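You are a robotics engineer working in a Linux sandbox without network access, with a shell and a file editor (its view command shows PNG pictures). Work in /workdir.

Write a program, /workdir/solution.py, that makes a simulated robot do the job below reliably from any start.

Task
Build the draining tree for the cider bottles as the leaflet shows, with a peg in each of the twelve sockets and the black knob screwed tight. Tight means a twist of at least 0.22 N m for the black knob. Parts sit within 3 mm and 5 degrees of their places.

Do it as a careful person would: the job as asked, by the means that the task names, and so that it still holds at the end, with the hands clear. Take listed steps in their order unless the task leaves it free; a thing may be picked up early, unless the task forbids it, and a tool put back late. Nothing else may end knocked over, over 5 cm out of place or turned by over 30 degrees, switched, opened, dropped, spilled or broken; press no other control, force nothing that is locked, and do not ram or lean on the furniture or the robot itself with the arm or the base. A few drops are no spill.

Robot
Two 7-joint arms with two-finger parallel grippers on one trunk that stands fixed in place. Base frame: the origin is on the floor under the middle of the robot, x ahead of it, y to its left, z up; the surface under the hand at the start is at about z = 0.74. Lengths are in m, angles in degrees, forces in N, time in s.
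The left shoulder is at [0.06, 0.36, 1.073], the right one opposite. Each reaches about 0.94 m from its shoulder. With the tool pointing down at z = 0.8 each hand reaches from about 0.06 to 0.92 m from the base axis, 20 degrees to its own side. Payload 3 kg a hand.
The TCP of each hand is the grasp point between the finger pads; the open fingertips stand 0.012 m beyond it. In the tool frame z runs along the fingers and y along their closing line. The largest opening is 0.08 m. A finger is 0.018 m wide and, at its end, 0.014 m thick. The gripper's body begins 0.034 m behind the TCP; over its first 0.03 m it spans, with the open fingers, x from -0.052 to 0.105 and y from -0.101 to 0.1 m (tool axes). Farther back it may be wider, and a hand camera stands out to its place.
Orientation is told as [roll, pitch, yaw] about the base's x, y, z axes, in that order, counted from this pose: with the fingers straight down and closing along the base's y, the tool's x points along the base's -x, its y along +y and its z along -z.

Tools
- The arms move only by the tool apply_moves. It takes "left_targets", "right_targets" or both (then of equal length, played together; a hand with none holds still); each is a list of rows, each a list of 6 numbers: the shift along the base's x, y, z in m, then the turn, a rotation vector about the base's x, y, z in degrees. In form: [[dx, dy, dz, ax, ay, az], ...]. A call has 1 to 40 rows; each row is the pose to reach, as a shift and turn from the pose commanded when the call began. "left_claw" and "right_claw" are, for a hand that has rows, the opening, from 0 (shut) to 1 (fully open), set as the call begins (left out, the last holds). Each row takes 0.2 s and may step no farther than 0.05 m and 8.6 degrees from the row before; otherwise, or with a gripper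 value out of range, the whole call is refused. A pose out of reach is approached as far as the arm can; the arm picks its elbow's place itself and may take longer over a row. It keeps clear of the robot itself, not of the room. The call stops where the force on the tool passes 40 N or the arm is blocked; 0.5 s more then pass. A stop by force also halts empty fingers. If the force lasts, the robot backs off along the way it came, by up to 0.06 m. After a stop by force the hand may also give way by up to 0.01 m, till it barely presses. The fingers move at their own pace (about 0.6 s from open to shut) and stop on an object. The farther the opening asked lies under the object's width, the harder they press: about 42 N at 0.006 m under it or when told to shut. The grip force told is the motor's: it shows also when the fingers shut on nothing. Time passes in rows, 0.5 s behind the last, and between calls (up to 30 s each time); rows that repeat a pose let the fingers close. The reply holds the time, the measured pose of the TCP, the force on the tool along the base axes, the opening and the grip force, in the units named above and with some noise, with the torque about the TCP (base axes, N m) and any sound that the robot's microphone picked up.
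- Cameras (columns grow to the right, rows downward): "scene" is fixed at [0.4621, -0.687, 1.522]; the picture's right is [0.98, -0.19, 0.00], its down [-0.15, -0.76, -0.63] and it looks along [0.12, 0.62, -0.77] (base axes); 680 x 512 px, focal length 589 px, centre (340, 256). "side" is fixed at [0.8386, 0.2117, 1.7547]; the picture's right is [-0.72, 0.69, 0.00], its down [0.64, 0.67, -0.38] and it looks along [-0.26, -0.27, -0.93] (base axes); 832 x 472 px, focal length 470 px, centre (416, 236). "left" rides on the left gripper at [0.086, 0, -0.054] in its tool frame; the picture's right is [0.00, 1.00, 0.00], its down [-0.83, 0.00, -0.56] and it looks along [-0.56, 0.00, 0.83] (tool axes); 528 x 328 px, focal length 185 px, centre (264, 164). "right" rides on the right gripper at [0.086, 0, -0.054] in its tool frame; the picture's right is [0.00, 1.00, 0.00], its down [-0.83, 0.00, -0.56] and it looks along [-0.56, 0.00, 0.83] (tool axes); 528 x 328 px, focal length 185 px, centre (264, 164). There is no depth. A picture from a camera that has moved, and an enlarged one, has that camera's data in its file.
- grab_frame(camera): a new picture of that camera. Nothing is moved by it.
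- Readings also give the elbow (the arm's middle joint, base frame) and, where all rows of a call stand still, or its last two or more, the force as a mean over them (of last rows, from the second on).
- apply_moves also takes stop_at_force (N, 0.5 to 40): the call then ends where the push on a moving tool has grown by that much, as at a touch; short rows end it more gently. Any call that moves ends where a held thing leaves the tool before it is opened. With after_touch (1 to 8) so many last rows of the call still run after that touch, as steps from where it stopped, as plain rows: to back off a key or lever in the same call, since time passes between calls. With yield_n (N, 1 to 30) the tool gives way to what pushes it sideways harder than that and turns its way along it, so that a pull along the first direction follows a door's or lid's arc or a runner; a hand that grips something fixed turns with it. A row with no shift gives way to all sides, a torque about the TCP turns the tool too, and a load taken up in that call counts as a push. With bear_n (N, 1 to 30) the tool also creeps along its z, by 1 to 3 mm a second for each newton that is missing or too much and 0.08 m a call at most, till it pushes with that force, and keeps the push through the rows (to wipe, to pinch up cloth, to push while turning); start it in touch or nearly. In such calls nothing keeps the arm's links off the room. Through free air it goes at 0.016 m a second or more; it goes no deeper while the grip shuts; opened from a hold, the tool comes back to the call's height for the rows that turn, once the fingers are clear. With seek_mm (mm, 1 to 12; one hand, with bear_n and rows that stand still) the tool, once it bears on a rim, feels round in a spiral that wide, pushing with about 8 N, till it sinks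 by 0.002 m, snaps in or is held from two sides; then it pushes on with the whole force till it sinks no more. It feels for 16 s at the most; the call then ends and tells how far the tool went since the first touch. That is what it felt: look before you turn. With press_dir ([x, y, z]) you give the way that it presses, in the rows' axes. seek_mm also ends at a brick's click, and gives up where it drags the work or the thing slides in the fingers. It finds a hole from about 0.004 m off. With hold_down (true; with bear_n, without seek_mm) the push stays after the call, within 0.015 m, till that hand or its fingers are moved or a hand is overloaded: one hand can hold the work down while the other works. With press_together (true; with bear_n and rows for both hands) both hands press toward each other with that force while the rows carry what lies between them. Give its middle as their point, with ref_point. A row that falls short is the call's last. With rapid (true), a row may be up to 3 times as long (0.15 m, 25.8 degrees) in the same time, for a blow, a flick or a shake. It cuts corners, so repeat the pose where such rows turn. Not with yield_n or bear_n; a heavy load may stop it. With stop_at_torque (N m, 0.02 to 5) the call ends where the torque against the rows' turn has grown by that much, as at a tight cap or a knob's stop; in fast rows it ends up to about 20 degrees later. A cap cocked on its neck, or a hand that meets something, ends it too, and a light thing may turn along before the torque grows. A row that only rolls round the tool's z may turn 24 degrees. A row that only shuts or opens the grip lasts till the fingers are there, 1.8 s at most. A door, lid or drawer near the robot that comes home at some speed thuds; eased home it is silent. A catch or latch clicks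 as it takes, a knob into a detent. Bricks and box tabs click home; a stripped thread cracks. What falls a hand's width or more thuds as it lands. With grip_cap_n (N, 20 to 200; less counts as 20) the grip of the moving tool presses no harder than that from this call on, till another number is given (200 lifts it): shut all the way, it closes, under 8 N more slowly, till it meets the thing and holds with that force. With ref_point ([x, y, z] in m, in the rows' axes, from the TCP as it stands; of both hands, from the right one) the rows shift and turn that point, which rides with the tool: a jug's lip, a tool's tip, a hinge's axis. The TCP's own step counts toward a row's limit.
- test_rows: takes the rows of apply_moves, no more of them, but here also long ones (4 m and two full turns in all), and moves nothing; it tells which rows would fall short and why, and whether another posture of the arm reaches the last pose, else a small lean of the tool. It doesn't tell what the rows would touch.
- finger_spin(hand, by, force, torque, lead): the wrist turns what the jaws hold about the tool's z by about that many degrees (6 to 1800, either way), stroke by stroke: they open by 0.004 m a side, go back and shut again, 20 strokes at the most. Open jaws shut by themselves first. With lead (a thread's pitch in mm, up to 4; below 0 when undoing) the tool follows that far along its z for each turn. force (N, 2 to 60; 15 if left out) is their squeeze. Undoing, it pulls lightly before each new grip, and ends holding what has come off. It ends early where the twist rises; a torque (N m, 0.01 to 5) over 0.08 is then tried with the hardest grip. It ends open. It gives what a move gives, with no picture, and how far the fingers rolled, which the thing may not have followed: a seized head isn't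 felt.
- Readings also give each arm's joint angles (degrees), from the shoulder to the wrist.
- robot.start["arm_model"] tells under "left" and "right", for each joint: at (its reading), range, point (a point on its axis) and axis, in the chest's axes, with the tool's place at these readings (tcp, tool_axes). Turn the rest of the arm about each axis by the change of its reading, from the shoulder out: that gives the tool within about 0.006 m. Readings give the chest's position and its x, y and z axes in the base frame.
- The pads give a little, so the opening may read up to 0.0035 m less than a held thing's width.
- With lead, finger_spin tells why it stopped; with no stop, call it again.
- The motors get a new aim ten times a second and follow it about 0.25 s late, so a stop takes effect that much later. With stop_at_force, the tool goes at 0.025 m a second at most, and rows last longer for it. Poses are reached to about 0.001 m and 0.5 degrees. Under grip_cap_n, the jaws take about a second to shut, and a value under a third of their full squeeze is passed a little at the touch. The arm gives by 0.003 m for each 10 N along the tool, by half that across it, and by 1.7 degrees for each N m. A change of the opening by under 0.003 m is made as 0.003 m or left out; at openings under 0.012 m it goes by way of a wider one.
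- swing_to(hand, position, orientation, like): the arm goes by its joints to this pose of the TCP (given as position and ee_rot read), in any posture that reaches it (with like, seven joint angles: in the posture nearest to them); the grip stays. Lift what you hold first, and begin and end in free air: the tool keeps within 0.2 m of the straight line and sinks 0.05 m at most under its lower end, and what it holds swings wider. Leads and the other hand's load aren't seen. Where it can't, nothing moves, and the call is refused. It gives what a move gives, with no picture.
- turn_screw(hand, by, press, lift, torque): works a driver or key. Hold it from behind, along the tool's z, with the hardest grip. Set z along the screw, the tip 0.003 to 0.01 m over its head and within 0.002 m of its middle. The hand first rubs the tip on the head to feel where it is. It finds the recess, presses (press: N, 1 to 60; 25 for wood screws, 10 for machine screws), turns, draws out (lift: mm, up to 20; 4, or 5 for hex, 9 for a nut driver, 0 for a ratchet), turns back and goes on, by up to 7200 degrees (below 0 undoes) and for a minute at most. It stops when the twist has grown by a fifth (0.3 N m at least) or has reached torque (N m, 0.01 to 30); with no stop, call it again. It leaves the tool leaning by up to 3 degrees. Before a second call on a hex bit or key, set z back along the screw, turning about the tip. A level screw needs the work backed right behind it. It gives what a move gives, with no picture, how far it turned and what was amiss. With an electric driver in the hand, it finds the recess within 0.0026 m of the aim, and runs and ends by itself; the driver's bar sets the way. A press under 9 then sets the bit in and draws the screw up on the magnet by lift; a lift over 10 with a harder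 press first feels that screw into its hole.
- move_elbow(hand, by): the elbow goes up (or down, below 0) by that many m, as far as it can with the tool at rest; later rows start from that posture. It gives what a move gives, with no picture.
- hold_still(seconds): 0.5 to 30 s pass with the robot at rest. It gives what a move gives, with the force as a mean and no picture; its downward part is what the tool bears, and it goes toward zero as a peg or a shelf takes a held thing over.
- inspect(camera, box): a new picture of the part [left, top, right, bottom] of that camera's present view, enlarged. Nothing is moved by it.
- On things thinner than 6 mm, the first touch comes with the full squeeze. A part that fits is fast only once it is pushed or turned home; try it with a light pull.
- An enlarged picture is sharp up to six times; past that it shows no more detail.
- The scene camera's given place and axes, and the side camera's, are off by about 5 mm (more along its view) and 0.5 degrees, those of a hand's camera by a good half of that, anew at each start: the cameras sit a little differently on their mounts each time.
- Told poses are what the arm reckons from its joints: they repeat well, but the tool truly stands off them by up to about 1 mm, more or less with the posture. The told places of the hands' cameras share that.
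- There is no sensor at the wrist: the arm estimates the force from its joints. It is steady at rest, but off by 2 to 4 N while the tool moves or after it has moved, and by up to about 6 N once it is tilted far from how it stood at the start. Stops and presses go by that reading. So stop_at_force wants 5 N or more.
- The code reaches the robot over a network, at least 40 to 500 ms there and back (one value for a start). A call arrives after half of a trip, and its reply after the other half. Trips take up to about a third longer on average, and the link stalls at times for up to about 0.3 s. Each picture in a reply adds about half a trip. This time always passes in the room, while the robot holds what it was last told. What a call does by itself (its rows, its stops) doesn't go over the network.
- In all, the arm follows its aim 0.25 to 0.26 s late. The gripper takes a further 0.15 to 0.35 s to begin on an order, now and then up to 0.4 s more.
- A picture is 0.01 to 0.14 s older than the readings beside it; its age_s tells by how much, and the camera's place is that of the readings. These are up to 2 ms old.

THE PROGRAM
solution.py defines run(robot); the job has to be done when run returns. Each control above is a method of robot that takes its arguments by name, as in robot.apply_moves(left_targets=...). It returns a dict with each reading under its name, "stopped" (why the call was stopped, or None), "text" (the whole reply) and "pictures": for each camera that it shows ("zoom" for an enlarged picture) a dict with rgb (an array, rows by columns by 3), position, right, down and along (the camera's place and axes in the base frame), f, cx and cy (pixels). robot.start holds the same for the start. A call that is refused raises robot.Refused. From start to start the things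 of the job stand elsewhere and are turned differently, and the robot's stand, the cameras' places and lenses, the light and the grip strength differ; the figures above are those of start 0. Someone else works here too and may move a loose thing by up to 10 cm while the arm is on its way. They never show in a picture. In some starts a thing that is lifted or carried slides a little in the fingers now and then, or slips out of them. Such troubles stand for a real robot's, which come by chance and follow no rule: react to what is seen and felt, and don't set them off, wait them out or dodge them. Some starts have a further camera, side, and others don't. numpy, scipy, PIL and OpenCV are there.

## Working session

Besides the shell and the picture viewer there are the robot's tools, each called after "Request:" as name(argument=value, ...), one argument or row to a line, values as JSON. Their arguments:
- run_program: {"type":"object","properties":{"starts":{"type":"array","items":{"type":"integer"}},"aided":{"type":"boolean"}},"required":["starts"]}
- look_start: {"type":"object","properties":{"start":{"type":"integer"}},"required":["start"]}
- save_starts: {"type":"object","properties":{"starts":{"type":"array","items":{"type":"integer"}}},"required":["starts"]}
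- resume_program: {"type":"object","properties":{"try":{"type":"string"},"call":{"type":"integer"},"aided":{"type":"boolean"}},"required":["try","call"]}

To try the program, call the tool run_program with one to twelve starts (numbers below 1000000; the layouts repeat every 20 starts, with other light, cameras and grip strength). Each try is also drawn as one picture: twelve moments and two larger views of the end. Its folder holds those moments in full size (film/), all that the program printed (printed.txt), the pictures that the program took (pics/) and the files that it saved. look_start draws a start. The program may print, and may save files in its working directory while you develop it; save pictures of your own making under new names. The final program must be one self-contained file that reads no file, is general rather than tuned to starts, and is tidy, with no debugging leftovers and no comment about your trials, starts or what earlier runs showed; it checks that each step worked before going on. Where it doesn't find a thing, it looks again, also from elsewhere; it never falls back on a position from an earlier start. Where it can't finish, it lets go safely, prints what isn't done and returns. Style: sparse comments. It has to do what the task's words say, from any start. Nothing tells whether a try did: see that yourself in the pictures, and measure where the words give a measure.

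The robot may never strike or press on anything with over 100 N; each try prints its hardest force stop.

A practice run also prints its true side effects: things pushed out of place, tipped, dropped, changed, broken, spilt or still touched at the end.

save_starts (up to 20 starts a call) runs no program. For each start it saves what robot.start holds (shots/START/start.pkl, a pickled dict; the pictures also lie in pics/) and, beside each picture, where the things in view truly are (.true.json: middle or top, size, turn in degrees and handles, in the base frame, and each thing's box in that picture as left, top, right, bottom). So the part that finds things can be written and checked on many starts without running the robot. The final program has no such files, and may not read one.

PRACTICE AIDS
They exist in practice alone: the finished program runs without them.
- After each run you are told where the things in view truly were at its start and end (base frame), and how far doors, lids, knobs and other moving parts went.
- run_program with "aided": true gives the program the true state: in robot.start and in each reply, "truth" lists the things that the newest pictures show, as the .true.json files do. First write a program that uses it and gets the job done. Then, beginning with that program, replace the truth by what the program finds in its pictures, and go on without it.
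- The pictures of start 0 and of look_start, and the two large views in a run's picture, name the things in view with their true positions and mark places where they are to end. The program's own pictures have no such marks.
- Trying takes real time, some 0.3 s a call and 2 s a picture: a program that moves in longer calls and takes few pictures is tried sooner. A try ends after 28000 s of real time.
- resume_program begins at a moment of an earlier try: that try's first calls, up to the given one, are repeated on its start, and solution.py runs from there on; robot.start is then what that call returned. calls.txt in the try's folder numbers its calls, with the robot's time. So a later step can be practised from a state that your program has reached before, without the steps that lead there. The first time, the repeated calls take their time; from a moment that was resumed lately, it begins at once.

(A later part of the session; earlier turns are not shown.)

```bash
cd /workdir && cat src/a_math.py src/b_shapes.py src/c_vision.py
```

```text
"""Builds the bottle draining tree: hub, six pegs, spacer, hub, washer, knob, six pegs."""
from collections import namedtuple
from copy import copy
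from functools import cached_property

import cv2
import numpy as np
from numpy.linalg import inv
from scipy.ndimage import gaussian_filter1d
from scipy.sparse.csgraph import dijkstra
from scipy.spatial import cKDTree
from scipy.spatial.transform import Rotation

HANDS = ("left", "right")
UP = np.array([0.0, 0.0, 1.0])
DOWNWARD = np.diag([-1.0, 1.0, -1.0])


# ---------------------------------------------------------------- geometry

def unit(v):
    v = np.asarray(v, float)
    return v / np.maximum(np.linalg.norm(v, axis=-1, keepdims=True), 1e-12)


def norm(v):
    return np.linalg.norm(v, axis=-1)


def rot(vector):
    return Rotation.from_rotvec(np.array(vector, float), degrees=True).as_matrix()


def rotvec(R):
    return Rotation.from_matrix(R).as_rotvec(degrees=True)


def pose(p=(0, 0, 0), R=np.eye(3)):
    T = np.eye(4)
    T[:3, :3], T[:3, 3] = R, p
    return T


def apply(T, points):
    return np.asarray(points, float) @ T[:3, :3].T + T[:3, 3]


def spin(angle):
    return pose(R=rot([0, 0, angle]))


def rise(height):
    return pose([0, 0, height])


def tool(heading, tilt):
    """Fingers lean by tilt toward heading; a positive tilt lowers the camera's side."""
    return rot([0, 0, heading]) @ rot([0, -tilt, 0]) @ DOWNWARD


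def yaw_of(T):
    return np.degrees(np.arctan2(T[1, 0], T[0, 0]))


def lean_of(T):
    return np.degrees(np.arccos(np.clip(T[2, 2], -1, 1)))


def level(T, z):
    return pose([T[0, 3], T[1, 3], z]) @ spin(yaw_of(T))


def along(direction, distances):
    """Shifts by each of the distances, as poses."""
    return np.array([pose(np.asarray(direction) * d) for d in distances])


def wrap(angle, period):
    return (angle + period / 2) % period - period / 2


# ---------------------------------------------------------------- colours

def ramp(value, low, high):
    return np.clip((value - low) / (high - low), 0, 1)


def excess(rgb, a, b):
    return (rgb[..., a] - rgb[..., b]) / (rgb[..., a] + rgb[..., b] + 10)


def red(rgb):
    return ramp(excess(rgb, 0, 1), 0.16, 0.3)


def yellow(rgb):
    return ramp(excess(rgb, 1, 2) - 1.3 * np.abs(excess(rgb, 0, 1)), 0.06, 0.14)


def blue(rgb):
    return ramp(excess(rgb, 2, 1), 0.075, 0.13)


def black(rgb):
    return ramp(rgb.max(-1), 125, 80) * ramp(np.abs(excess(rgb, 0, 2)), 0.14, 0.07)


def warm(rgb):
    return ramp(excess(rgb, 0, 2), -0.08, 0.02) * ramp(rgb[..., 0], 35, 70)


def enamel(rgb):
    return np.maximum(warm(rgb), ramp(rgb[..., 0], 120, 145))


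def wood(rgb):
    return ramp(excess(rgb, 0, 2), 0.07, 0.15) * (1 - red(rgb))


def red_or_wood(rgb):
    return np.maximum(red(rgb), wood(rgb))


def table_colour(rgb):
    return ramp(excess(rgb, 2, 0), 0.03, 0.08)


def any_colour(rgb):
    return np.ones(rgb.shape[:-1], np.float32)


# ---------------------------------------------------------------- shapes

class Shape:
    """A union of cylinders (end, end, radius), boxes (low, high) and bare edges (end, end, way inward).

    alike tells how much the shape's colour just outside an edge speaks against that edge,
    rough how far the true edge may lie from the shape's.
    """

    def __init__(self, colour, cylinders=(), boxes=(), edges=(), spacing=0.0015, alike=1.0, rough=0.0005):
        self.colour, self.spacing, self.alike, self.rough = colour, spacing, alike, rough
        self.edges = np.array(edges, float)
        self.cylinders = [(np.array(a, float), np.array(b, float), r) for a, b, r in cylinders]
        self.boxes = [(np.array(a, float), np.array(b, float)) for a, b in boxes]

    @cached_property
    def middle(self):
        return (self.balls[:, :3].min(0) + self.balls[:, :3].max(0)) / 2

    @cached_property
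    def radius(self):
        return (norm(self.balls[:, :3] - self.middle) + self.balls[:, 3]).max() + 0.001

    @cached_property
    def balls(self):
        """Rows of (x, y, z, radius) that stand for the shape as an obstacle."""
        rows = []
        for a, b, r in self.cylinders:
            axis, length = unit(b - a), norm(b - a)
            e1 = unit(np.cross(axis, [0.3, 1, 0]))
            t = np.linspace(0, 2 * np.pi, int(1000 * r) + 2, endpoint=False)[:, None]
            ring = r * (np.cos(t) * e1 + np.sin(t) * np.cross(axis, e1))
            steps = int(length / 0.007) + 2
            if r < 0.01:
                rows += [[*(a + d * axis), r] for d in np.linspace(r, length - r, steps)]
            for centre in np.linspace(a, b, 2 if r < 0.01 else steps):
                rows += [[*p, 0] for p in centre + ring]
        for low, high in self.boxes:
            ticks = [np.linspace(a, b, int((b - a) / (4 * self.spacing)) + 2) for a, b in zip(low, high)]
            rows += [[*p, 0] for p in np.stack(np.meshgrid(*ticks), -1).reshape(-1, 3)]
        return np.array(rows)

    def hits(self, eye, rays):
        """Distance at which each ray enters the shape."""
        first = np.full(len(rays), np.inf)
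        for a, b, r in self.cylinders:
            axis, w = unit(b - a), eye - a
            h, rate = w @ axis, rays @ axis + 1e-12
            square, half = np.maximum(1 - rate ** 2, 1e-12), rays @ w - rate * h
            root = np.sqrt(np.maximum(half ** 2 - square * (w @ w - h * h - r * r), 0))
            caps = np.stack([-h / rate, (norm(b - a) - h) / rate])
            enter = np.maximum((-half - root) / square, caps.min(0))
            leave = np.minimum((-half + root) / square, caps.max(0))
            first = np.where((enter < leave) & (leave > 0), np.minimum(first, enter), first)
        for low, high in self.boxes:
            t = (np.stack([low, high])[:, None] - eye) / (rays + 1e-12)
            enter, leave = t.min(0).max(1), t.max(0).min(1)
            first = np.where((enter < leave) & (leave > 0), np.minimum(first, enter), first)
        return first

    def outline(self, eye):
        """Points of the silhouette seen from eye, and the way outward at each."""
        points, tangents, inner = [], [], []

        def line(a, b, inside):
            n = np.clip(int(norm(b - a) / self.spacing), 1, 24)
            points.append(a + (np.arange(n)[:, None] + 0.5) / n * (b - a))
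            tangents.append(np.tile(b - a, (n, 1)))
            inner.append(points[-1] + inside)

        for a, b, r in self.cylinders:
            axis = unit(b - a)
            w = eye - a - (eye - a) @ axis * axis + 1e-9
            e1 = unit(w)
            e2 = np.cross(axis, e1)
            c = min(r / norm(w), 1)
            for side in (1, -1):
                out = r * (c * e1 + side * np.sqrt(1 - c * c) * e2)
                line(a + out, b + out, -out)
            t = np.linspace(0, 2 * np.pi, int(2 * np.pi * r / self.spacing) + 6, endpoint=False)[:, None]
            for end in (a, b):
                points.append(end + r * (np.cos(t) * e1 + np.sin(t) * e2))
                tangents.append(np.cos(t) * e2 - np.sin(t) * e1)
                inner.append(np.tile(end, (len(t), 1)))
        for low, high in self.boxes:
            for k, i, j in np.ndindex(3, 2, 2):
                a = low + (high - low) * np.roll([0, i, j], k)
                b = low + (high - low) * np.roll([1, i, j], k)
                line(a, b, (low + high - a - b) / 2)
        for edge in self.edges:
            line(*edge)
        points, tangents, inner = map(np.vstack, (points, tangents, inner))
        out = unit(np.cross(tangents, points - eye))
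        out *= np.sign(((points - inner) * out).sum(1, keepdims=True))
        keep = np.isinf(self.hits(eye, unit(points + 0.0002 * out - eye)))
        keep &= np.isinf(self.hits(eye, unit(points + 0.001 * out - eye)))
        return points[keep], out[keep]


def upright(*steps):
    return [((0, 0, low), (0, 0, high), r) for low, high, r in steps]


TABLE = 0.74
BOSS_TOP, SHOULDER, ROD_TOP = 0.030, 0.2125, 0.232
DISH_FLOOR, BLOCK = 0.0078, np.array([0.07, 0.044, 0.03])
PEG_LENGTH, SOCKET_DEPTH = 0.11, 0.030
HEIGHTS = {"hub": 0.066, "spacer": 0.045, "washer": 0.010, "knob": 0.034}
LEAFLET_LEAN = pose(R=rot([0, 28.5, 0]))
SOCKETS = [spin(60 * k) @ pose([0.0363, 0, 0.0342], rot([0, 35, 0])) for k in range(6)]
HOLES = [pose([x, y, 0.004]) for x in (-0.048, 0, 0.048) for y in (-0.024, 0.024)]

SHAPES = {
    "hub": Shape(red, upright((0, 0.066, 0.0129), (0, 0.005, 0.025))
                 + [(apply(S, [0, 0, -0.034]), S[:3, 3], 0.0083) for S in SOCKETS]),
    "spacer": Shape(blue, upright((0, 0.045, 0.013))),
    "washer": Shape(yellow, upright((0, 0.010, 0.017))),
    "knob": Shape(black, upright((0, 0.0192, 0.0119), (0.0192, 0.0318, 0.0194), (0.0318, 0.034, 0.017)), rough=0.0011),
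    "peg": Shape(wood, upright((0.0017, 0.1083, 0.005), (0, PEG_LENGTH, 0.0037)), alike=0.6),
    "dish": Shape(enamel, upright((0.021, 0.022, 0.1088)), spacing=0.005),
    "rod": Shape(any_colour, upright((BOSS_TOP, SHOULDER, 0.006), (SHOULDER, 0.2315, 0.004)), alike=0),
    "boss": Shape(enamel, upright((DISH_FLOOR, BOSS_TOP, 0.018))),
    "block": Shape(wood, boxes=[(BLOCK * [-1, -1, 0], BLOCK)], spacing=0.003),
    "leaflet": Shape(warm, boxes=[((-0.001, -0.21, 0), (0.001, 0.21, 0.3))], spacing=0.005),
}


def mirrored(boxes):
    return boxes + [((a[0], -b[1], a[2]), (b[0], -a[1], b[2])) for a, b in boxes]


PAD_CORNERS = np.array([[8.7, 0, 9.0], [8.7, 9.33, 9.0], [8.7, 9.33, -6.05],
                        [8.7, 8.17, -6.05], [-8.7, 8.17, -6.05], [-8.7, 0, -6.05]]) / 1000


def pads(gap):
    """The straight edges of the black finger pads, as the hand camera sees them."""
    edges = []
    for side in (1, -1):
        c = (PAD_CORNERS + [0, gap / 2, 0]) * [1, side, 1]
        for i, inward in ((0, (0, 0, -1)), (1, (0, -side, 0)), (3, (0, -side, 0)), (4, (1, 0, 0))):
            edges.append((0.88 * c[i] + 0.12 * c[i + 1], 0.12 * c[i] + 0.88 * c[i + 1], inward))
    return Shape(black, edges=edges, spacing=0.0005)


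def gripper(gap):
    y = gap / 2
    fingers = [((-0.009, y, -0.006), (0.009, y + 0.014, 0.012)),
               ((-0.0105, y + 0.005, -0.02), (0.0105, y + 0.022, -0.006)),
               ((-0.0105, y, -0.036), (0.0105, y + 0.027, -0.02))]
    body = [((-0.021, -0.102, -0.11), (0.021, 0.102, -0.034)),
            ((-0.052, -0.015, -0.081), (-0.021, 0.015, -0.044)),
            ((0.021, -0.009, -0.102), (0.078, 0.009, -0.064)),
            ((-0.046, -0.046, -0.26), (0.046, 0.046, -0.105)),
            ((-0.04, -0.1, -0.155), (0.04, 0.1, -0.1))]
    return Shape(any_colour, boxes=mirrored(fingers) + body, spacing=0.05)


Body = namedtuple("Body", "shape T")


class Thing:
    """Something on the table. base is what carries it; askew tells that it doesn't simply stand upright."""

    def __init__(self, kind, T, base=None):
        self.kind, self.shape, self.T, self.base = kind, SHAPES[kind], T, base
        self.askew = self.lost = False
        self.tries = 0

    @property
    def points(self):
        return apply(self.T, self.shape.balls[:, :3])

    @property
    def middle(self):
        return apply(self.T, self.shape.middle)

    def balls_at(self, T):
        return np.column_stack([apply(T, self.shape.balls[:, :3]), self.shape.balls[:, 3]])


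def with_pegs(hub, pegs):
    """One shape for a hub and the pegs in it."""
    cylinders = [(*apply(inv(hub.T) @ peg.T, [a, b]), r) for peg in pegs for a, b, r in peg.shape.cylinders]
    return Shape(red_or_wood, hub.shape.cylinders + cylinders, alike=0.6) if pegs else hub.shape


def floor_under(points, things):
    """Height of the table, the dish or the block under each point."""
    floor = np.full(points.shape[:-1], TABLE)
    for thing in things:
        if thing.kind in ("dish", "block") and not thing.lost:
            local = apply(inv(thing.T), points)[..., :2]
            if thing.kind == "dish":
                floor += np.interp(norm(local), [0.095, 0.104, 0.108, 0.109], [DISH_FLOOR, 0.02, 0.02, 0])
            else:
                floor += BLOCK[2] * (np.abs(local) < BLOCK[:2]).all(-1)
    return floor


# ---------------------------------------------------------------- pictures

EDGE_BIAS = 0.5


class View:
    """A picture with its camera's pose, and the bodies that may hide things in it."""

    def __init__(self, picture, camera, gain=1.0, blockers=()):
        self.rgb = np.asarray(picture["rgb"], np.float32) * np.float32(gain)
        self.f, self.centre = picture["f"], np.array([picture["cx"], picture["cy"]])
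        self.size = np.array(self.rgb.shape[1::-1])
        self.camera, self.eye, self.blockers = camera, camera[:3, 3], list(blockers)
        self.smooth, self.maps = cv2.GaussianBlur(self.rgb, (0, 0), 0.8), {}

    def project(self, points):
        q = (points - self.eye) @ self.camera[:3, :3]
        return self.centre + self.f * q[..., :2] / np.maximum(q[..., 2:], 1e-4)

    def ray(self, pixels):
        return unit((pixels - self.centre) / self.f @ self.camera[:3, :2].T + self.camera[:3, 2])

    def ground(self, pixels, z):
        rays = self.ray(pixels)
        return self.eye + rays * (z - self.eye[2]) / np.minimum(rays[..., 2:], -1e-3)

    def inside(self, pixels, border=0):
        return ((pixels > border) & (pixels < self.size - border)).all(-1)

    def sees(self, points):
        seen = self.inside(self.project(points), 3)
        rays, distance = unit(points - self.eye), norm(points - self.eye)
        for body in self.blockers:
            eye = apply(inv(body.T), self.eye)
            local = rays @ body.T[:3, :3]
            near = seen & (norm(np.cross(local, body.shape.middle - eye)) < body.shape.radius)
            if near.any():
                seen[near] = body.shape.hits(eye, local[near]) > distance[near]
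        return seen

    def overlooks(self, points):
        """Whether the camera looks down on the points steeply enough to tell their place."""
        return unit(self.eye - points)[..., 2] > 0.45

    def without(self, *things):
        view = copy(self)
        view.blockers = [b for b in self.blockers if not any(b is t for t in things)]
        return view

    def colour_map(self, colour):
        if colour not in self.maps:
            self.maps[colour] = colour(self.smooth).astype(np.float32)
        return self.maps[colour]

    def outline(self, shape, T):
        points, out = shape.outline(apply(inv(T), self.eye))
        seen = self.sees(apply(T, points + 0.001 * out)) & self.sees(apply(T, points - 0.001 * out))
        return points[seen], out[seen]

    def lattice(self):
        return np.stack(np.meshgrid(*[np.arange(2, n, 4.0) for n in self.size]), -1)

    def coverage(self, colour):
        """The colour map, and which of its pixels aren't hidden."""
        points = self.ground(self.lattice(), TABLE + 0.002)
        seen = self.sees(points.reshape(-1, 3)).reshape(points.shape[:2])
        return self.colour_map(colour), cv2.resize(seen.astype(np.float32), tuple(self.size))


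def sample(image, pixels):
    pixels = np.clip(pixels - 0.5, -10, 5000).astype(np.float32)
    return cv2.remap(image, pixels[..., 0], pixels[..., 1], cv2.INTER_LINEAR, borderMode=cv2.BORDER_REPLICATE)


def contrast(a, b):
    """From 0 to 1: how plainly two colours differ."""
    difference = np.square(a - b).sum(-1)
    return difference / (difference + np.square(0.04 * (a + b).sum(-1) / 2 + 5))


def vote(views, shape, T, shifts, band):
    """For each shift of the pose: how well the shape's colour ends in an edge at its outline."""
    total, count = np.zeros(len(shifts)), 0
    for view in views:
        points, out = view.outline(shape, T)
        if len(points):
            every = slice(None, None, 1 + len(points) // 170)
            inner, outer = (view.project(apply(T, (points + b * out)[every]) + shifts[:, None]) for b in (-band, band))
            colour = view.colour_map(shape.colour)
            edge = contrast(sample(view.smooth, inner), sample(view.smooth, outer))
            total += (sample(colour, inner) * (1 + edge) - shape.alike * sample(colour, outer)).sum(1) / 2
            count += inner.shape[1]
    return total / (count + 10)


def sweep(views, shape, poses, shifts, band=0.002, penalty=0.0):
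    """The best of the poses and shifts, and its vote."""
    votes = np.array([vote(views, shape, T, shifts, band) for T in poses]) - penalty
    i, j = np.unravel_index(votes.argmax(), votes.shape)
    return pose(shifts[j]) @ poses[i], votes[i, j]


def grid(reach, step, a=(1, 0, 0), b=(0, 1, 0)):
    t = np.arange(-round(reach / step), round(reach / step) + 1) * step
    return (t[:, None, None] * np.array(a) + t[None, :, None] * np.array(b)).reshape(-1, 3)


def find_edges(view, shape, pixels, normals, reach):
    """How far along each normal the shape's edge lies, and whether there is one."""
    step, pad = 0.5, 8
    t = np.arange(-int(reach / step) - pad, int(reach / step) + pad + 1) * step
    lines = pixels[:, None] + t[:, None] * normals[:, None]
    across = normals[:, None, ::-1] * [1, -1]
    profile = sum(sample(view.rgb, lines + k * across) for k in (-1.2, 0, 1.2)) / 3
    slope = norm(gaussian_filter1d(profile, 1.0 / step, axis=1, order=1)) / step
    colour = shape.colour(gaussian_filter1d(profile, 0.7 / step, axis=1))
    score = np.sqrt(slope) * (0.3 + 0.7 * np.maximum(np.roll(colour, 5, 1) - shape.alike * np.roll(colour, -5, 1), 0))
    score *= (slope >= np.roll(slope, 1, 1)) & (slope > np.roll(slope, -1, 1)) & (slope > 1.5)
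    score *= 1 - 0.5 * (t / t[-1]) ** 2
    i, j = np.arange(len(pixels)), score[:, pad:-pad].argmax(1) + pad
    a, b, c = slope[i, j - 1], slope[i, j], slope[i, j + 1]
    return t[j] + step * 0.5 * (a - c) / np.minimum(a - 2 * b + c, -1e-6), score[i, j] > 0.5


def fit(views, parts, sigma, frame, reaches=(0.003, 0.002, 0.001, 0.0006)):
    """Moves the (shape, pose) parts as one, about frame, till their outlines lie on the edges.

    sigma tells how far they may shift (m) and turn (degrees). All edges may also seem a little wider
    or narrower. Returns the motion and the share of the visible outline that lies on an edge.
    """
    def motion(z):
        return frame @ pose(z[:3] * sigma[:3], rot(z[3:] * sigma[3:])) @ inv(frame)

    sigma, z = np.array(sigma, float), np.zeros(6)
    for reach in reaches:
        M, nudged = motion(z), [motion(z + 1e-3 * e) for e in np.eye(6)]
        gaps, slopes, slack, wanted = [], [], [], 0
        for view in views:
            for shape, T in parts:
                points, out = view.outline(shape, M @ T)
                if len(points) == 0:
                    continue
                pixels = view.project(apply(M @ T, points))
                normals = unit(view.project(apply(M @ T, points + 1e-4 * out)) - pixels)
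                scale = view.f / np.median(norm(apply(M @ T, points) - view.eye))
                offset, found = find_edges(view, shape, pixels, normals, max(2.0, reach * scale))
                moved = np.stack([view.project(apply(N @ T, points)) - pixels for N in nudged], 2)
                slopes.append((moved * normals[..., None]).sum(1)[found] / 1e-3)
                gaps.append(offset[found])
                slack.append(np.full(found.sum(), max(1.0, shape.rough * scale)))
                wanted += len(points)
        if sum(map(len, gaps)) < 8:
            return M, 0.0
        gaps, J, slack = np.concatenate(gaps), np.vstack(slopes), np.concatenate(slack)
        J, z, step = np.column_stack([J, np.full(len(J), EDGE_BIAS)]), np.append(z, 0), np.zeros(7)
        for _ in range(8):
            error = J @ step - gaps
            spread = max(0.4, 1.48 * np.median(np.abs(error)))
            weight = 1 / (1 + (error / (1.5 * spread)) ** 2) ** 2 / (8 * spread ** 2)
            step = np.linalg.solve(J.T @ (weight[:, None] * J) + np.eye(7), J.T @ (weight * gaps) - z)
        z = (z + step)[:6]
    return motion(z), (np.abs(J @ step - gaps) < slack).sum() / max(wanted, 30)


MOUNT = pose([0.086, 0, -0.054], rot([0, -34.2, 0]) @ rot([0, 0, 90]))


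def mount_from_pads(picture, gap, gain):
    """The hand camera's pose in the tool frame, and how well the finger pads bear it out."""
    view = View(picture, MOUNT, gain)
    flat = grid(0.01, 0.001, MOUNT[:3, 0], MOUNT[:3, 1])
    shifts = np.vstack([flat + d * MOUNT[:3, 2] for d in np.arange(-0.012, 0.0121, 0.0015)])
    T, _ = sweep([view], pads(gap), [np.eye(4)], shifts, 0.001)
    M, share = fit([view], [(pads(gap), T)], [0.003] * 3 + [0.2] * 3, MOUNT, (0.0015, 0.001, 0.0006, 0.0005))
    return inv(M @ T) @ MOUNT, share


# ---------------------------------------------------------------- searching the table

CELL = 0.004
FLOOR = np.stack(np.meshgrid(np.arange(0.15, 1.2, CELL), np.arange(-0.8, 0.85, CELL), [0.0], indexing="ij"), -1)[:, :, 0]
TABLE_COLOUR = np.array([85.0, 105.0, 118.0])
TABLE_SIZE = np.array([0.7, 1.25])

# height and radius of the patch of colour, yaws to try, width of the band across the outline
Looks = namedtuple("Looks", "height radius yaws band")
LOOKS = {
    "dish": Looks(0.02, 0.105, [0], 0.006),
    "block": Looks(0.03, 0.05, range(0, 180, 6), 0.004),
    "hub": Looks(0.03, 0.03, range(0, 60, 10), 0.003),
    "spacer": Looks(0.025, 0.014, [0], 0.003),
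    "washer": Looks(0.008, 0.016, [0], 0.003),
    "knob": Looks(0.025, 0.019, [0], 0.003),
}


def white_balance(view):
    points = grid(0.2, 0.02, (1, 0, 0), (0, 2, 0)) + [0.65, 0, TABLE]
    rgb = sample(view.rgb, view.project(points[view.sees(points)])[None])[0]
    cool = excess(rgb, 2, 0)
    return TABLE_COLOUR / np.median(rgb[cool >= np.median(cool)], 0)


def plan_view(views, colour, height):
    """The colour's strength over the table's cells, as far as the views show them."""
    total, weight = 0, 1e-3
    for view in views:
        pixels = view.project(FLOOR + (TABLE + height) * UP)
        strength, seen = (sample(m, pixels) for m in view.coverage(colour))
        seen *= view.inside(pixels)
        total, weight = total + strength * seen, weight + seen
    return total / weight


def table_bounds(views):
    top = plan_view(views, table_colour, 0) > 0.5
    rows, columns = (np.flatnonzero(n > 0.08 * n.max()) for n in (top.sum(1), top.sum(0)))
    low, high = FLOOR[rows[0], columns[0], :2], FLOOR[rows[-1], columns[-1], :2]
    return low, np.maximum(high, low + TABLE_SIZE)


def patches(views, colour, height, radius, allowed, count):
    """Centres of the strongest patches of that colour and size."""
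    strength = plan_view(views, colour, height).astype(np.float32)
    sigma = 0.6 * radius / CELL
    peaks = cv2.GaussianBlur(strength, (0, 0), sigma) - cv2.GaussianBlur(strength, (0, 0), 1.7 * sigma)
    peaks *= allowed
    for _ in range(count):
        best = np.unravel_index(peaks.argmax(), peaks.shape)
        if peaks[best] < 0.03:
            return
        yield FLOOR[best] + TABLE * UP
        peaks *= norm(FLOOR - FLOOR[best]) > 1.2 * radius


def search(views, kind, allowed, count=5):
    """Places where a thing of that kind may stand, as (vote, pose), the likeliest first."""
    shape, looks, found = SHAPES[kind], LOOKS[kind], []
    for centre in patches(views, shape.colour, looks.height, looks.radius, allowed, count):
        shifts = grid(0.012 + looks.radius / 3, looks.band * 0.7)
        T, score = sweep(views, shape, [pose(centre) @ spin(a) for a in looks.yaws], shifts, looks.band)
        found.append((score, T))
    return sorted(found, key=lambda f: -f[0])


def search_leaflet(views, far_edge):
    found, shape = [], SHAPES["leaflet"]
    for x in far_edge - np.array([0.18, 0.3, 0.42]):
        for y in np.arange(-0.36, 0.4, 0.12):
            poses = [pose([x, y, TABLE]) @ spin(a) @ LEAFLET_LEAN for a in range(-20, 21, 5)]
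            found.append(sweep(views, shape, poses, grid(0.06, 0.012), 0.012))
    T = max(found, key=lambda f: f[1])[0]
    return sweep(views, shape, [T @ inv(LEAFLET_LEAN) @ spin(a) @ LEAFLET_LEAN for a in range(-4, 5)],
                 grid(0.024, 0.004), 0.004)
```

```bash
cd /workdir && cat src/d_fallen.py src/k_kin.py src/l_plan.py
```

```text
# ---------------------------------------------------------------- searching for fallen parts

RESTING_LEANS = {"hub": (0, 25, 66, 125, 180), "spacer": (0, 90), "washer": (0, 25, 90), "knob": (0, 70, 90, 180)}
LOOSELY = [0.003, 0.003, 0.003, 6, 6, 6]
CLOSELY = [0.002, 0.002, 0.002, 0.6, 0.6, 0.6]
NARROWLY = [0.0007, 0.0007, 0.0007, 0.5, 0.5, 0.5]


def lying(kind, lean, roll=0):
    """The pose of a part that leans by that much, with its middle over the origin and its lowest point at zero."""
    shape = SHAPES[kind]
    T = pose(R=rot([0, lean, 0])) @ spin(roll) @ pose(-shape.middle)
    return rise(-(apply(T, shape.balls[:, :3])[:, 2] - shape.balls[:, 3]).min()) @ T


def floors(things):
    return [t for t in things if t.kind in ("dish", "block")]


def open_ground(view, things):
    """Which pixels show the table, the dish or the top of a block, with a margin."""
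    pixels = view.lattice()
    points = view.ground(pixels, TABLE + BLOCK[2] + 0.001)
    low = floor_under(points, things) < TABLE + BLOCK[2]
    points[low] = view.ground(pixels[low], TABLE + 0.002)
    seen = view.without(*[t for t in things if t.kind == "dish"]).sees(points.reshape(-1, 3)).reshape(low.shape)
    margin = int(0.0055 * view.f / (view.eye[2] - TABLE)) + 1
    return cv2.erode(cv2.resize(seen.astype(np.float32), tuple(view.size)), np.ones((2 * margin + 1,) * 2))


def bar_vote(view, shown, centres, axes):
    """For each centre and axis: how much the picture there looks like a wooden bar of a peg's size."""
    points = centres[:, None] + np.arange(-0.07, 0.071, 0.01)[:, None] * axes[:, None]
    across = unit(np.cross(axes, centres - view.eye))[:, None]
    a, b, c, d = (sample(view.smooth, view.project(points + s * across)) for s in (-0.0075, -0.0025, 0.0025, 0.0075))
    pixels = view.project(points)
    seen = sample(shown, pixels) * view.inside(pixels)
    bar = seen * wood((b + c) / 2) * np.minimum(contrast(a, b), contrast(c, d)) + 0.25 * (1 - seen)
    return bar @ np.pad(np.ones(11), 2, constant_values=-0.7) / 11


def bars(view, shown, allowed, count):
    """The ends of the plainest wooden bars over the allowed cells, as pixels."""
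    cells = FLOOR + (TABLE + 0.012) * UP
    pixels = view.project(cells)
    cells = cells[allowed & (sample(view.colour_map(wood) * shown, pixels) > 0.5) & view.inside(pixels)][:30000]
    if len(cells) == 0:
        return
    axes = np.array([spin(a)[:3, 0] for a in range(0, 180, 5)])
    votes = np.array([bar_vote(view, shown, cells, np.tile(axis, (len(cells), 1))) for axis in axes])
    for _ in range(count):
        i, j = np.unravel_index(votes.argmax(), votes.shape)
        yield view.project(cells[j] + np.outer([-0.05, 0.05], axes[i]))
        offset = cells - cells[j]
        votes[np.ix_(np.abs(axes @ axes[i]) > 0.9, (norm(offset) < 0.06) & (norm(np.cross(offset, axes[i])) < 0.01))] = 0


def fallen_pegs(views, allowed, things):
    """Poses that a fallen peg may have, as (vote, pose). Each bar in the last view is tried at many heights."""
    shown = [open_ground(view, things) for view in views]
    heights = TABLE + np.arange(0.005, 0.06, 0.003)
    for ends in bars(views[-1], shown[-1], allowed, 12):
        a, b = (views[-1].ground(end, heights[:, None]) for end in ends)
        axes = unit(b[None] - a[:, None]).reshape(-1, 3)
        centres = ((a[:, None] + b[None]).reshape(-1, 1, 3) / 2
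                   + np.arange(-0.03, 0.031, 0.005)[:, None] * axes[:, None]).reshape(-1, 3)
        axes = np.repeat(axes, 13, 0)
        points = centres[:, None] + np.linspace(-0.05, 0.05, 21)[:, None] * axes[:, None]
        air = points[..., 2] - floor_under(points, things) - 0.005
        votes = np.mean([bar_vote(view, s, centres, axes) for view, s in zip(views, shown)], 0)
        votes -= 30 * np.maximum(-air.min(1) - 0.002, 0) + 4 * np.maximum(air[:, :11].min(1), air[:, 10:].min(1)).clip(0)
        k = votes.argmax()
        level_axis = unit(np.cross(UP, axes[k]))
        R = np.column_stack([np.cross(level_axis, axes[k]), level_axis, axes[k]])
        yield votes[k], pose(centres[k], R) @ rise(-PEG_LENGTH / 2)


def fallen_parts(views, kind, allowed, things):
    """Poses that a fallen part may have, as (vote, pose): the best for each way of lying."""
    shape, looks = SHAPES[kind], LOOKS[kind]
    views = [view.without(*floors(things)) for view in views]
    for centre in patches(views, shape.colour, looks.height, looks.radius, allowed, 4):
        shifts = grid(0.012 + looks.radius / 3, 0.003)
        shifts[:, 2] = floor_under(centre + shifts, things) - TABLE
        for lean in RESTING_LEANS[kind]:
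            headings = range(0, 360, 20) if lean % 180 else looks.yaws
            poses = [pose(centre) @ spin(a) @ lying(kind, lean, 30) for a in headings]
            T, score = sweep(views, shape, poses, shifts, looks.band)
            yield score, T


def search_fallen(views, kind, allowed, things):
    found = fallen_pegs(views, allowed, things) if kind == "peg" else fallen_parts(views, kind, allowed, things)
    return sorted(found, key=lambda f: -f[0])


def fit_freely(views, shape, poses, sigma=LOOSELY):
    """Fits from each of the poses in all six ways. Returns the best pose and how well the views bear it out."""
    results = []
    for T in poses:
        T = fit(views, [(shape, T)], sigma, pose(apply(T, shape.middle)))[0] @ T
        shares = [fit([view], [(shape, T)], NARROWLY, pose(apply(T, shape.middle)), (0.0015, 0.0006))[1] for view in views]
        results.append((T, np.mean(shares)))
    return max(results, key=lambda r: r[1])


def rest_on_floor(shape, T, things):
    """Takes up small errors of a fitted pose: the part neither floats nor sinks in, and lies flat if it nearly does."""
    middle, axis = apply(T, shape.middle), T[:3, 2]
    for flat in (unit(axis * [1, 1, 0]), np.sign(axis[2]) * UP):
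        if flat @ axis > np.cos(np.radians(3 if shape is SHAPES["peg"] else 7)):
            T = pose(middle, rot(np.degrees(np.cross(axis, flat))) @ T[:3, :3]) @ pose(-shape.middle)
    points = apply(T, shape.balls[:, :3])
    air = (points[:, 2] - shape.balls[:, 3] - floor_under(points, things)).min()
    return rise(-air) @ T if abs(air) < 0.004 else T


# ---------------------------------------------------------------- arm model

STRAIGHT_ELBOW = 26
LINK_RADIUS = 0.075


class Chain:
    """Kinematics of one arm, for many postures at once (degrees). Near the shunned ones something went wrong."""

    def __init__(self, start, name):
        model = start["arm_model"][name]
        chest = pose(start["chest position"], np.array(start["chest axes"]).T)
        self.at = np.array(model["at"])
        self.low, self.high = np.array(model["range"]).T
        self.low[3] = STRAIGHT_ELBOW
        self.points = apply(chest, model["point"])
        self.axes = unit(np.array(model["axis"]) @ chest[:3, :3].T)
        self.cross = np.array([np.cross(np.eye(3), a) for a in self.axes])
        axes = Rotation.from_matrix(np.array(model["tool_axes"]).T).as_matrix()
        self.tcp = chest @ pose(model["tcp"], axes)
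        self.shunned = []

    def forward(self, q):
        angle = np.radians(q - self.at)[..., None, None]
        R, t = np.tile(np.eye(3), (len(q), 1, 1)), np.zeros((len(q), 3))
        points, axes = [], []
        for j, K in enumerate(self.cross):
            points.append(R @ self.points[j] + t)
            axes.append(R @ self.axes[j])
            R = R @ (np.eye(3) + np.sin(angle[:, j]) * K + (1 - np.cos(angle[:, j])) * (K @ K))
            t = points[-1] - R @ self.points[j]
        T = np.tile(np.eye(4), (len(q), 1, 1))
        T[:, :3, :3], T[:, :3, 3] = R, t
        return T @ self.tcp, np.stack(points, 1), np.stack(axes, 1)

    def solve(self, targets, q, rounds=30, ease=0.0):
        """Postures for the targets from the seeds q, and which of them get there."""
        q = np.array(q, float)
        weight = np.array([1, 1, 1, 0.25, 0.25, 0.25])
        for k in range(rounds + 1):
            T, points, axes = self.forward(q)
            turn = Rotation.from_matrix(targets[:, :3, :3] @ T[:, :3, :3].swapaxes(1, 2)).as_rotvec()
            error = np.hstack([targets[:, :3, 3] - T[:, :3, 3], turn]) * weight
            if k == rounds:
                return q, norm(error) < 0.001
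            J = np.concatenate([np.cross(axes, T[:, None, :3, 3] - points), axes], 2) * weight
            back = J @ inv(J.swapaxes(1, 2) @ J + 2e-4 * np.eye(6))
            step = np.degrees(back @ error[..., None])[..., 0]
            if ease and k < rounds - 4:
                pull = ease * self.relief(q)
                step += pull - (back @ (pull[:, None] @ J).swapaxes(1, 2))[..., 0]
            step /= np.maximum(1, np.abs(step).max(1, keepdims=True) / 25)
            q = np.clip(q + step, self.low + 1, self.high - 1)

    def margin(self, q):
        return np.minimum(q - self.low, self.high - q).min(-1)

    def relief(self, q):
        away = np.maximum(0, 30 - (q - self.low)) - np.maximum(0, 30 - (self.high - q))
        return away - q * [0, 0, 0.4, 0, 0.1, 0, 0]


def link_balls(joints):
    """Centres of balls of LINK_RADIUS along the arm, from the elbow to the last joint."""
    t = np.linspace(0, 1, 7)[:, None]
    forearm = joints[:, None, 3] * (1 - t) + joints[:, None, 5] * t
    return np.concatenate([forearm, joints[:, None, 6] * 0.5 + joints[:, None, 5] * 0.5], 1)


def read_pose(reading, name):
    R = Rotation.from_euler("xyz", reading[name + "_ee_rot"], degrees=True).as_matrix()
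    return pose(reading[name + "_position"], R @ DOWNWARD)


# ---------------------------------------------------------------- planning

CAMERA_BOX = (pose([0.092, 0, -0.064], MOUNT[:3, :3]), np.full(3, 0.0125))
CORNERS = np.array(list(np.ndindex(2, 2, 2))) * 2 - 1
FAR = 0.03
SAFE_HEIGHT = 1.14


class Room:
    """The obstacles for one arm."""

    def __init__(self, things, far_edge=np.inf, robot=((0, 0, 0, 0),)):
        balls = [t.balls_at(t.T) + [0, 0, 0, 0.008 * (t.kind == "leaflet")] for t in things]
        self.robot, self.balls = np.array(robot), np.vstack(balls + [robot])
        self.tree, self.floors, self.far_edge = cKDTree(self.balls[:, :3]), floors(things), far_edge

    def around(self, centres, radius):
        """Free space round balls with these centres, least over the last but one axis."""
        distance, nearest = self.tree.query(centres, distance_upper_bound=np.max(radius) + 2 * FAR)
        free = distance - np.append(self.balls[:, 3], 0)[nearest]
        free = np.minimum(free, (norm(centres[..., None, :] - self.robot[:, :3]) - self.robot[:, 3]).min(-1))
        free = np.minimum(free, np.minimum(centres[..., 2] - TABLE, self.far_edge + 0.04 - centres[..., 0]))
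        return np.minimum((free - radius).min(-1), FAR)

    def tool_space(self, poses, gap):
        """Free space round the gripper at each pose: for the fingers, and for the rest."""
        boxes = [(pose((a + b) / 2), (b - a) / 2) for a, b in gripper(gap).boxes] + [CAMERA_BOX]
        near = self.balls[cKDTree(poses[:, :3, 3]).query(self.balls[:, :3])[0] < 0.4]
        local = (near[:, :3] - poses[:, None, :3, 3]) @ poses[:, :3, :3]
        slack = near[:, 3] + FAR
        which, ball = np.nonzero((np.abs(local[..., 0] - 0.027) < 0.083 + slack)
                                 & (np.abs(local[..., 1]) < 0.102 + slack) & (local[..., 2] < 0.012 + slack))
        local, free = local[which, ball], np.full((len(boxes), len(poses)), FAR)
        for row, (B, half) in zip(free, boxes):
            beyond = np.abs(apply(inv(B), local)) - half
            np.minimum.at(row, which, norm(np.maximum(beyond, 0)) - near[ball, 3])
            corners = apply(B, CORNERS * half) @ poses[:, :3, :3].swapaxes(1, 2) + poses[:, None, :3, 3]
            air = corners[..., 2] - floor_under(corners, self.floors)
            row[:] = np.minimum(row, np.minimum(air, self.far_edge + 0.04 - corners[..., 0]).min(1))
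        return free[:6].min(0), free[6:].min(0)

    def load_space(self, poses, load):
        """Free space round balls that ride with the tool."""
        return self.around(load[:, :3] @ poses[:, :3, :3].swapaxes(1, 2) + poses[:, None, :3, 3], load[:, 3])

    def space(self, chain, postures, gap, load=None):
        """Free space round the arm, the gripper and its load."""
        poses, joints, _ = chain.forward(postures)
        free = np.minimum(np.minimum(*self.tool_space(poses, gap)), self.around(link_balls(joints), LINK_RADIUS))
        return free if load is None else np.minimum(free, self.load_space(poses, load))


def rate_strokes(chain, now, room, strokes, gap):
    """Cost of each straight stroke (a row of tool poses), and the posture in which to begin it."""
    count, steps = strokes.shape[:2]
    result, postures = np.full(count, np.inf), np.zeros((count, 7))
    cost, free = np.zeros(count), np.arange(count)
    for k in reversed(range(steps)):
        fingers, body = room.tool_space(strokes[free, k], gap)
        cost[free] = np.maximum(cost[free], 150 * np.maximum(0.015 - body, 0) + 300 * np.maximum(0.005 - fingers, 0))
        free = free[(fingers > 0.001) & (body > 0.0025)]
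        if len(free) == 0:
            return result, postures
    seeds = np.array([[0, 15, 0, 100, 0, 70, wrist] for wrist in (-150, -45, 60)], float)
    index = np.repeat(free, len(seeds))
    first, reached = chain.solve(strokes[index, 0], np.tile(seeds, (len(free), 1)), 24, ease=0.3)
    q, strain = first, np.zeros(len(index))
    for k in range(steps):
        previous = q
        q, ok = chain.solve(strokes[index, k], q, 4)
        links = room.around(link_balls(chain.forward(q)[1]), LINK_RADIUS)
        reached &= ok & (links > 0.01) & (chain.margin(q) > 5) & (np.abs(q - previous).max(1) < 30)
        strain = np.maximum(strain, np.maximum(22 - chain.margin(q), 0) ** 2 / 100 + 50 * (FAR - links))
    total = cost[index] + strain + np.abs(first - now).max(1) / 250 + np.abs(first[:, 2]) / 80
    total += sum(4 * (np.abs(first - q).max(1) < 20) for q in chain.shunned)
    total = np.where(reached, total, np.inf).reshape(len(free), -1)
    result[free] = total.min(1)
    postures[free] = first.reshape(len(free), -1, 7)[np.arange(len(free)), total.argmin(1)]
    return result, postures


def ladder(chain, q, direction):
    """Postures that take the tool from q along direction, as far as the arm reaches."""
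    T, rungs = chain.forward(q[None])[0], [q]
    for distance in (0.04, 0.09, 0.15, 0.22, 0.3):
        rungs.append(chain.solve(pose(distance * direction) @ T, rungs[-1][None], 8)[0][0])
    return rungs[1:]


def joint_line(a, b, step=2.0):
    return np.linspace(a, b, int(np.abs(b - a).max() / step) + 3)


def route(chain, room, start, goal, gap, load, rest):
    """Postures that lead to goal along straight lines of the joints, clear of all things."""
    def passable(i, j, step):
        """Where start or goal are tighter than the clearance, the space has to grow on the way from them."""
        line = joint_line(stops[i], stops[j], step)
        gain = growth * np.linspace(0, np.abs(stops[j] - stops[i]).max(), len(line))
        needed = np.minimum(clearance, np.minimum(tight[i] + gain, tight[j] + gain[::-1]))
        return (room.space(chain, line, gap, load) > needed).all()

    stops = [start, goal, rest]
    for q in (start, goal):
        rungs = ladder(chain, q, UP)
        stops += rungs + ladder(chain, q, -chain.forward(q[None])[0][0, :3, 2])[:3]
        stops += [np.append(r[:6], goal[6] if q is start else start[6]) for r in rungs[2::2]]
    scatter = np.random.default_rng(0).normal(0, 15, (16, 7))
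    stops = np.vstack([stops, np.linspace(start, goal, 16) * 0.7 + 0.3 * rest + scatter])
    stops = np.clip(stops, chain.low, chain.high)
    space = room.space(chain, stops, gap, load)
    tight = np.append(0.9 * space[:2] - 0.001, np.full(len(stops) - 2, np.inf))
    for clearance, growth in ((0.022, 0.0007), (0.014, 0.0003), (0.007, 0)):
        usable, checked = np.append([True, True], space[2:] > clearance), set()
        costs = (np.abs(stops[:, None] - stops).max(2) + 40) * np.outer(usable, usable)
        while (previous := dijkstra(costs, indices=0, return_predecessors=True)[1])[1] >= 0:
            way = [1]
            while way[0] != 0:
                way.insert(0, previous[way[0]])
            for step, leg in [(step, leg) for step in (4, 0.8) for leg in zip(way, way[1:])]:
                if (step, leg) not in checked and not passable(*leg, step):
                    costs[leg] = 0
                    break
                checked.add((step, leg))
            else:
                return stops[way[1:]]
    return None


# width between the pads; height of the grasp point on the standing part, and tilts of the tool to try;
# heights at which a fallen part may be taken from the side, and heights at which it may just be pinched
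Grasp = namedtuple("Grasp", "width height tilts sideways pinched")
GRASPS = {
    "hub": Grasp(0.026, 0.056, (0, 15, -15, 30, 45, 55), (0.058,), (0.058, 0.008)),
    "spacer": Grasp(0.026, 0.039, (0, 15, -15, 30, -30, 45), (0.035, 0.025), (0.0225, 0.01, 0.035)),
    "washer": Grasp(0.034, 0.0, (0, 15, -15, 30), (0.005, 0.016), (0.005,)),
    "knob": Grasp(0.039, 0.022, (0, 15, -15, 30), (0.0255, 0.016), (0.022,)),
    "peg": Grasp(0.010, 0.088, (0, 15, 30, -15, 45, -30, 60), (0.088, 0.1, 0.072, 0.055), np.linspace(0.01, 0.1, 7)),
}
SIDEWAYS_TILTS = (60, -60, 45, -45, 75, -75, 90, -90, 105, -105, 120, -120, 135, -135)
PINCH_TILTS = (0, 15, -15, 25, -25, 35, -35, 45, -45, 50, 55)
CLEARANCE = 0.015
SHUT = 0.005
HOVER = 0.04
LEAD = 0.025
TURNS = np.arange(0, 360, 15)

# T is the tool's pose in the frame of the part, or None for a mere pinch, in which the part may turn;
# turns, if any, are the only ones about the part's axis that fit
Grip = namedtuple("Grip", "cost T width turns")
Take = namedtuple("Take", "part T turn stroke")


def opening(part, width):
    return width + (0.009 if part.askew else CLEARANCE)


def tip_depth(tilt):
    """How far the tilted fingers reach below the grasp point."""
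    return 0.012 * abs(np.cos(np.radians(tilt))) + 0.009 * abs(np.sin(np.radians(tilt)))


def squared(hold):
    """A part's pose in the tool frame once the pads have turned it flat and brought it to their middle."""
    turn = Rotation.align_vectors(hold[:3, 2] * [1, 1e-6, 1], hold[:3, 2])[0].as_matrix()
    hold = pose(R=turn) @ hold
    return pose([0, -hold[1, 3], 0]) @ hold


def grips(kind, askew):
    grasp = GRASPS[kind]
    for tilt in grasp.tilts:
        height = max(grasp.height, tip_depth(tilt) + (0.0435 if kind == "hub" else 0.0015))
        back = 0.0045 if tilt > 50 and kind == "hub" else 0
        yield Grip(abs(tilt) / 40 + 0.5 * (tilt < 0), pose([-back, 0, height], tool(0, tilt)), grasp.width, ())
    for rank, height in enumerate(grasp.sideways if askew else ()):
        for tilt in SIDEWAYS_TILTS:
            back = np.sign(tilt) * max(tip_depth(90 - tilt) + 0.002 - grasp.width / 2, 0)
            yield Grip(1 + 0.5 * rank + 0.3 * (tilt < 0), pose([-back, 0, height], tool(0, tilt)), grasp.width, ())
    for tilt in SIDEWAYS_TILTS if askew and kind == "hub" else ():
        two_sockets = pose([-np.sign(tilt) * 0.0322, 0, 0.032], tool(0, tilt))
        yield Grip(3, two_sockets, 0.052, np.arange(30, 360, 60))


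def approaches(part, goal, rod_top):
    """Strokes that end at goal: from above, and for a fallen part also along the fingers."""
    on_rod = norm((part.middle - rod_top)[:2]) < 0.01
    top = max(TABLE + 0.15 - goal[2, 3], HOVER + 0.01, on_rod * (rod_top[2] + LEAD - part.points[:, 2].min()))
    for axis in [UP, -goal[:3, 2]] if part.askew and not on_rod and lean_of(goal) < 170 else [UP]:
        yield along(axis, np.linspace(top, 0, 11 if part.askew else 5)) @ goal


def direction(stroke):
    return unit((stroke[0] - stroke[-1])[:3, 3])


def takes(part, grip, step, rod_top):
    """Ways to take the part in that grip: its pose (either way up, if that is all one), a turn, the way in."""
    ends = [part.T]
    if part.kind in ("peg", "spacer", "washer"):
        ends.append(part.T @ pose(2 * part.shape.middle, rot([180, 0, 0])))
    for T in ends:
        steepest = (5 < lean_of(T) < 175) * np.degrees(np.arctan2(T[2, 1], T[2, 0]))
        for turn in grip.turns if len(grip.turns) else steepest + np.arange(0, 360, step):
            goal = T @ spin(turn) @ grip.T
            if goal[2, 2] < -0.49 and abs(goal[2, 1]) < 0.4:
                yield from (Take(part, T, turn, stroke) for stroke in approaches(part, goal, rod_top))


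def proper_choices(parts, rod_top):
    for grip in grips(parts[0].kind, parts[0].askew):
        yield grip, [way for part in parts for way in takes(part, grip, 15 if len(parts) < 3 else 30, rod_top)]


def pinch_choices(part, rod_top, things):
    """Any way to get the fingers round a fallen part, just to move it elsewhere."""
    grasp = GRASPS[part.kind]
    centres = apply(part.T, np.outer(grasp.pinched, UP))
    for tilt in PINCH_TILTS:
        heights = np.maximum(centres[:, 2], floor_under(centres, things) + tip_depth(tilt) + 0.002)
        goals = [pose([*c[:2], z], tool(heading, tilt)) for c, z in zip(centres, heights) for heading in range(0, 360, 10)]
        ways = [Take(part, part.T, 0, stroke) for goal in goals for stroke in approaches(part, goal, rod_top)]
        for extra in (0, 0.011, 0.022):
            yield Grip(150 * extra, None, grasp.width + extra, ()), ways


def place_strokes(seat, grip, turns, entry, last):
    """The part comes along the seat's axis from entry plus the lead down to last."""
    heights = along(UP, np.linspace(entry + LEAD, last, 4 + int((entry - last) / 0.04)))
    return np.array([seat @ spin(a) @ heights @ grip for a in turns])


def lowest_on_rod(rod, seat, grip, gap):
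    """How near to its seat the part can be taken before the rod meets the gripper."""
    heights = np.arange(0.24, -0.001, -0.002)
    blocked = Room([rod]).tool_space(seat @ along(UP, heights) @ grip, gap)[1] < 0.003
    return heights[blocked.argmax() - 1] if blocked.any() else 0.0
```

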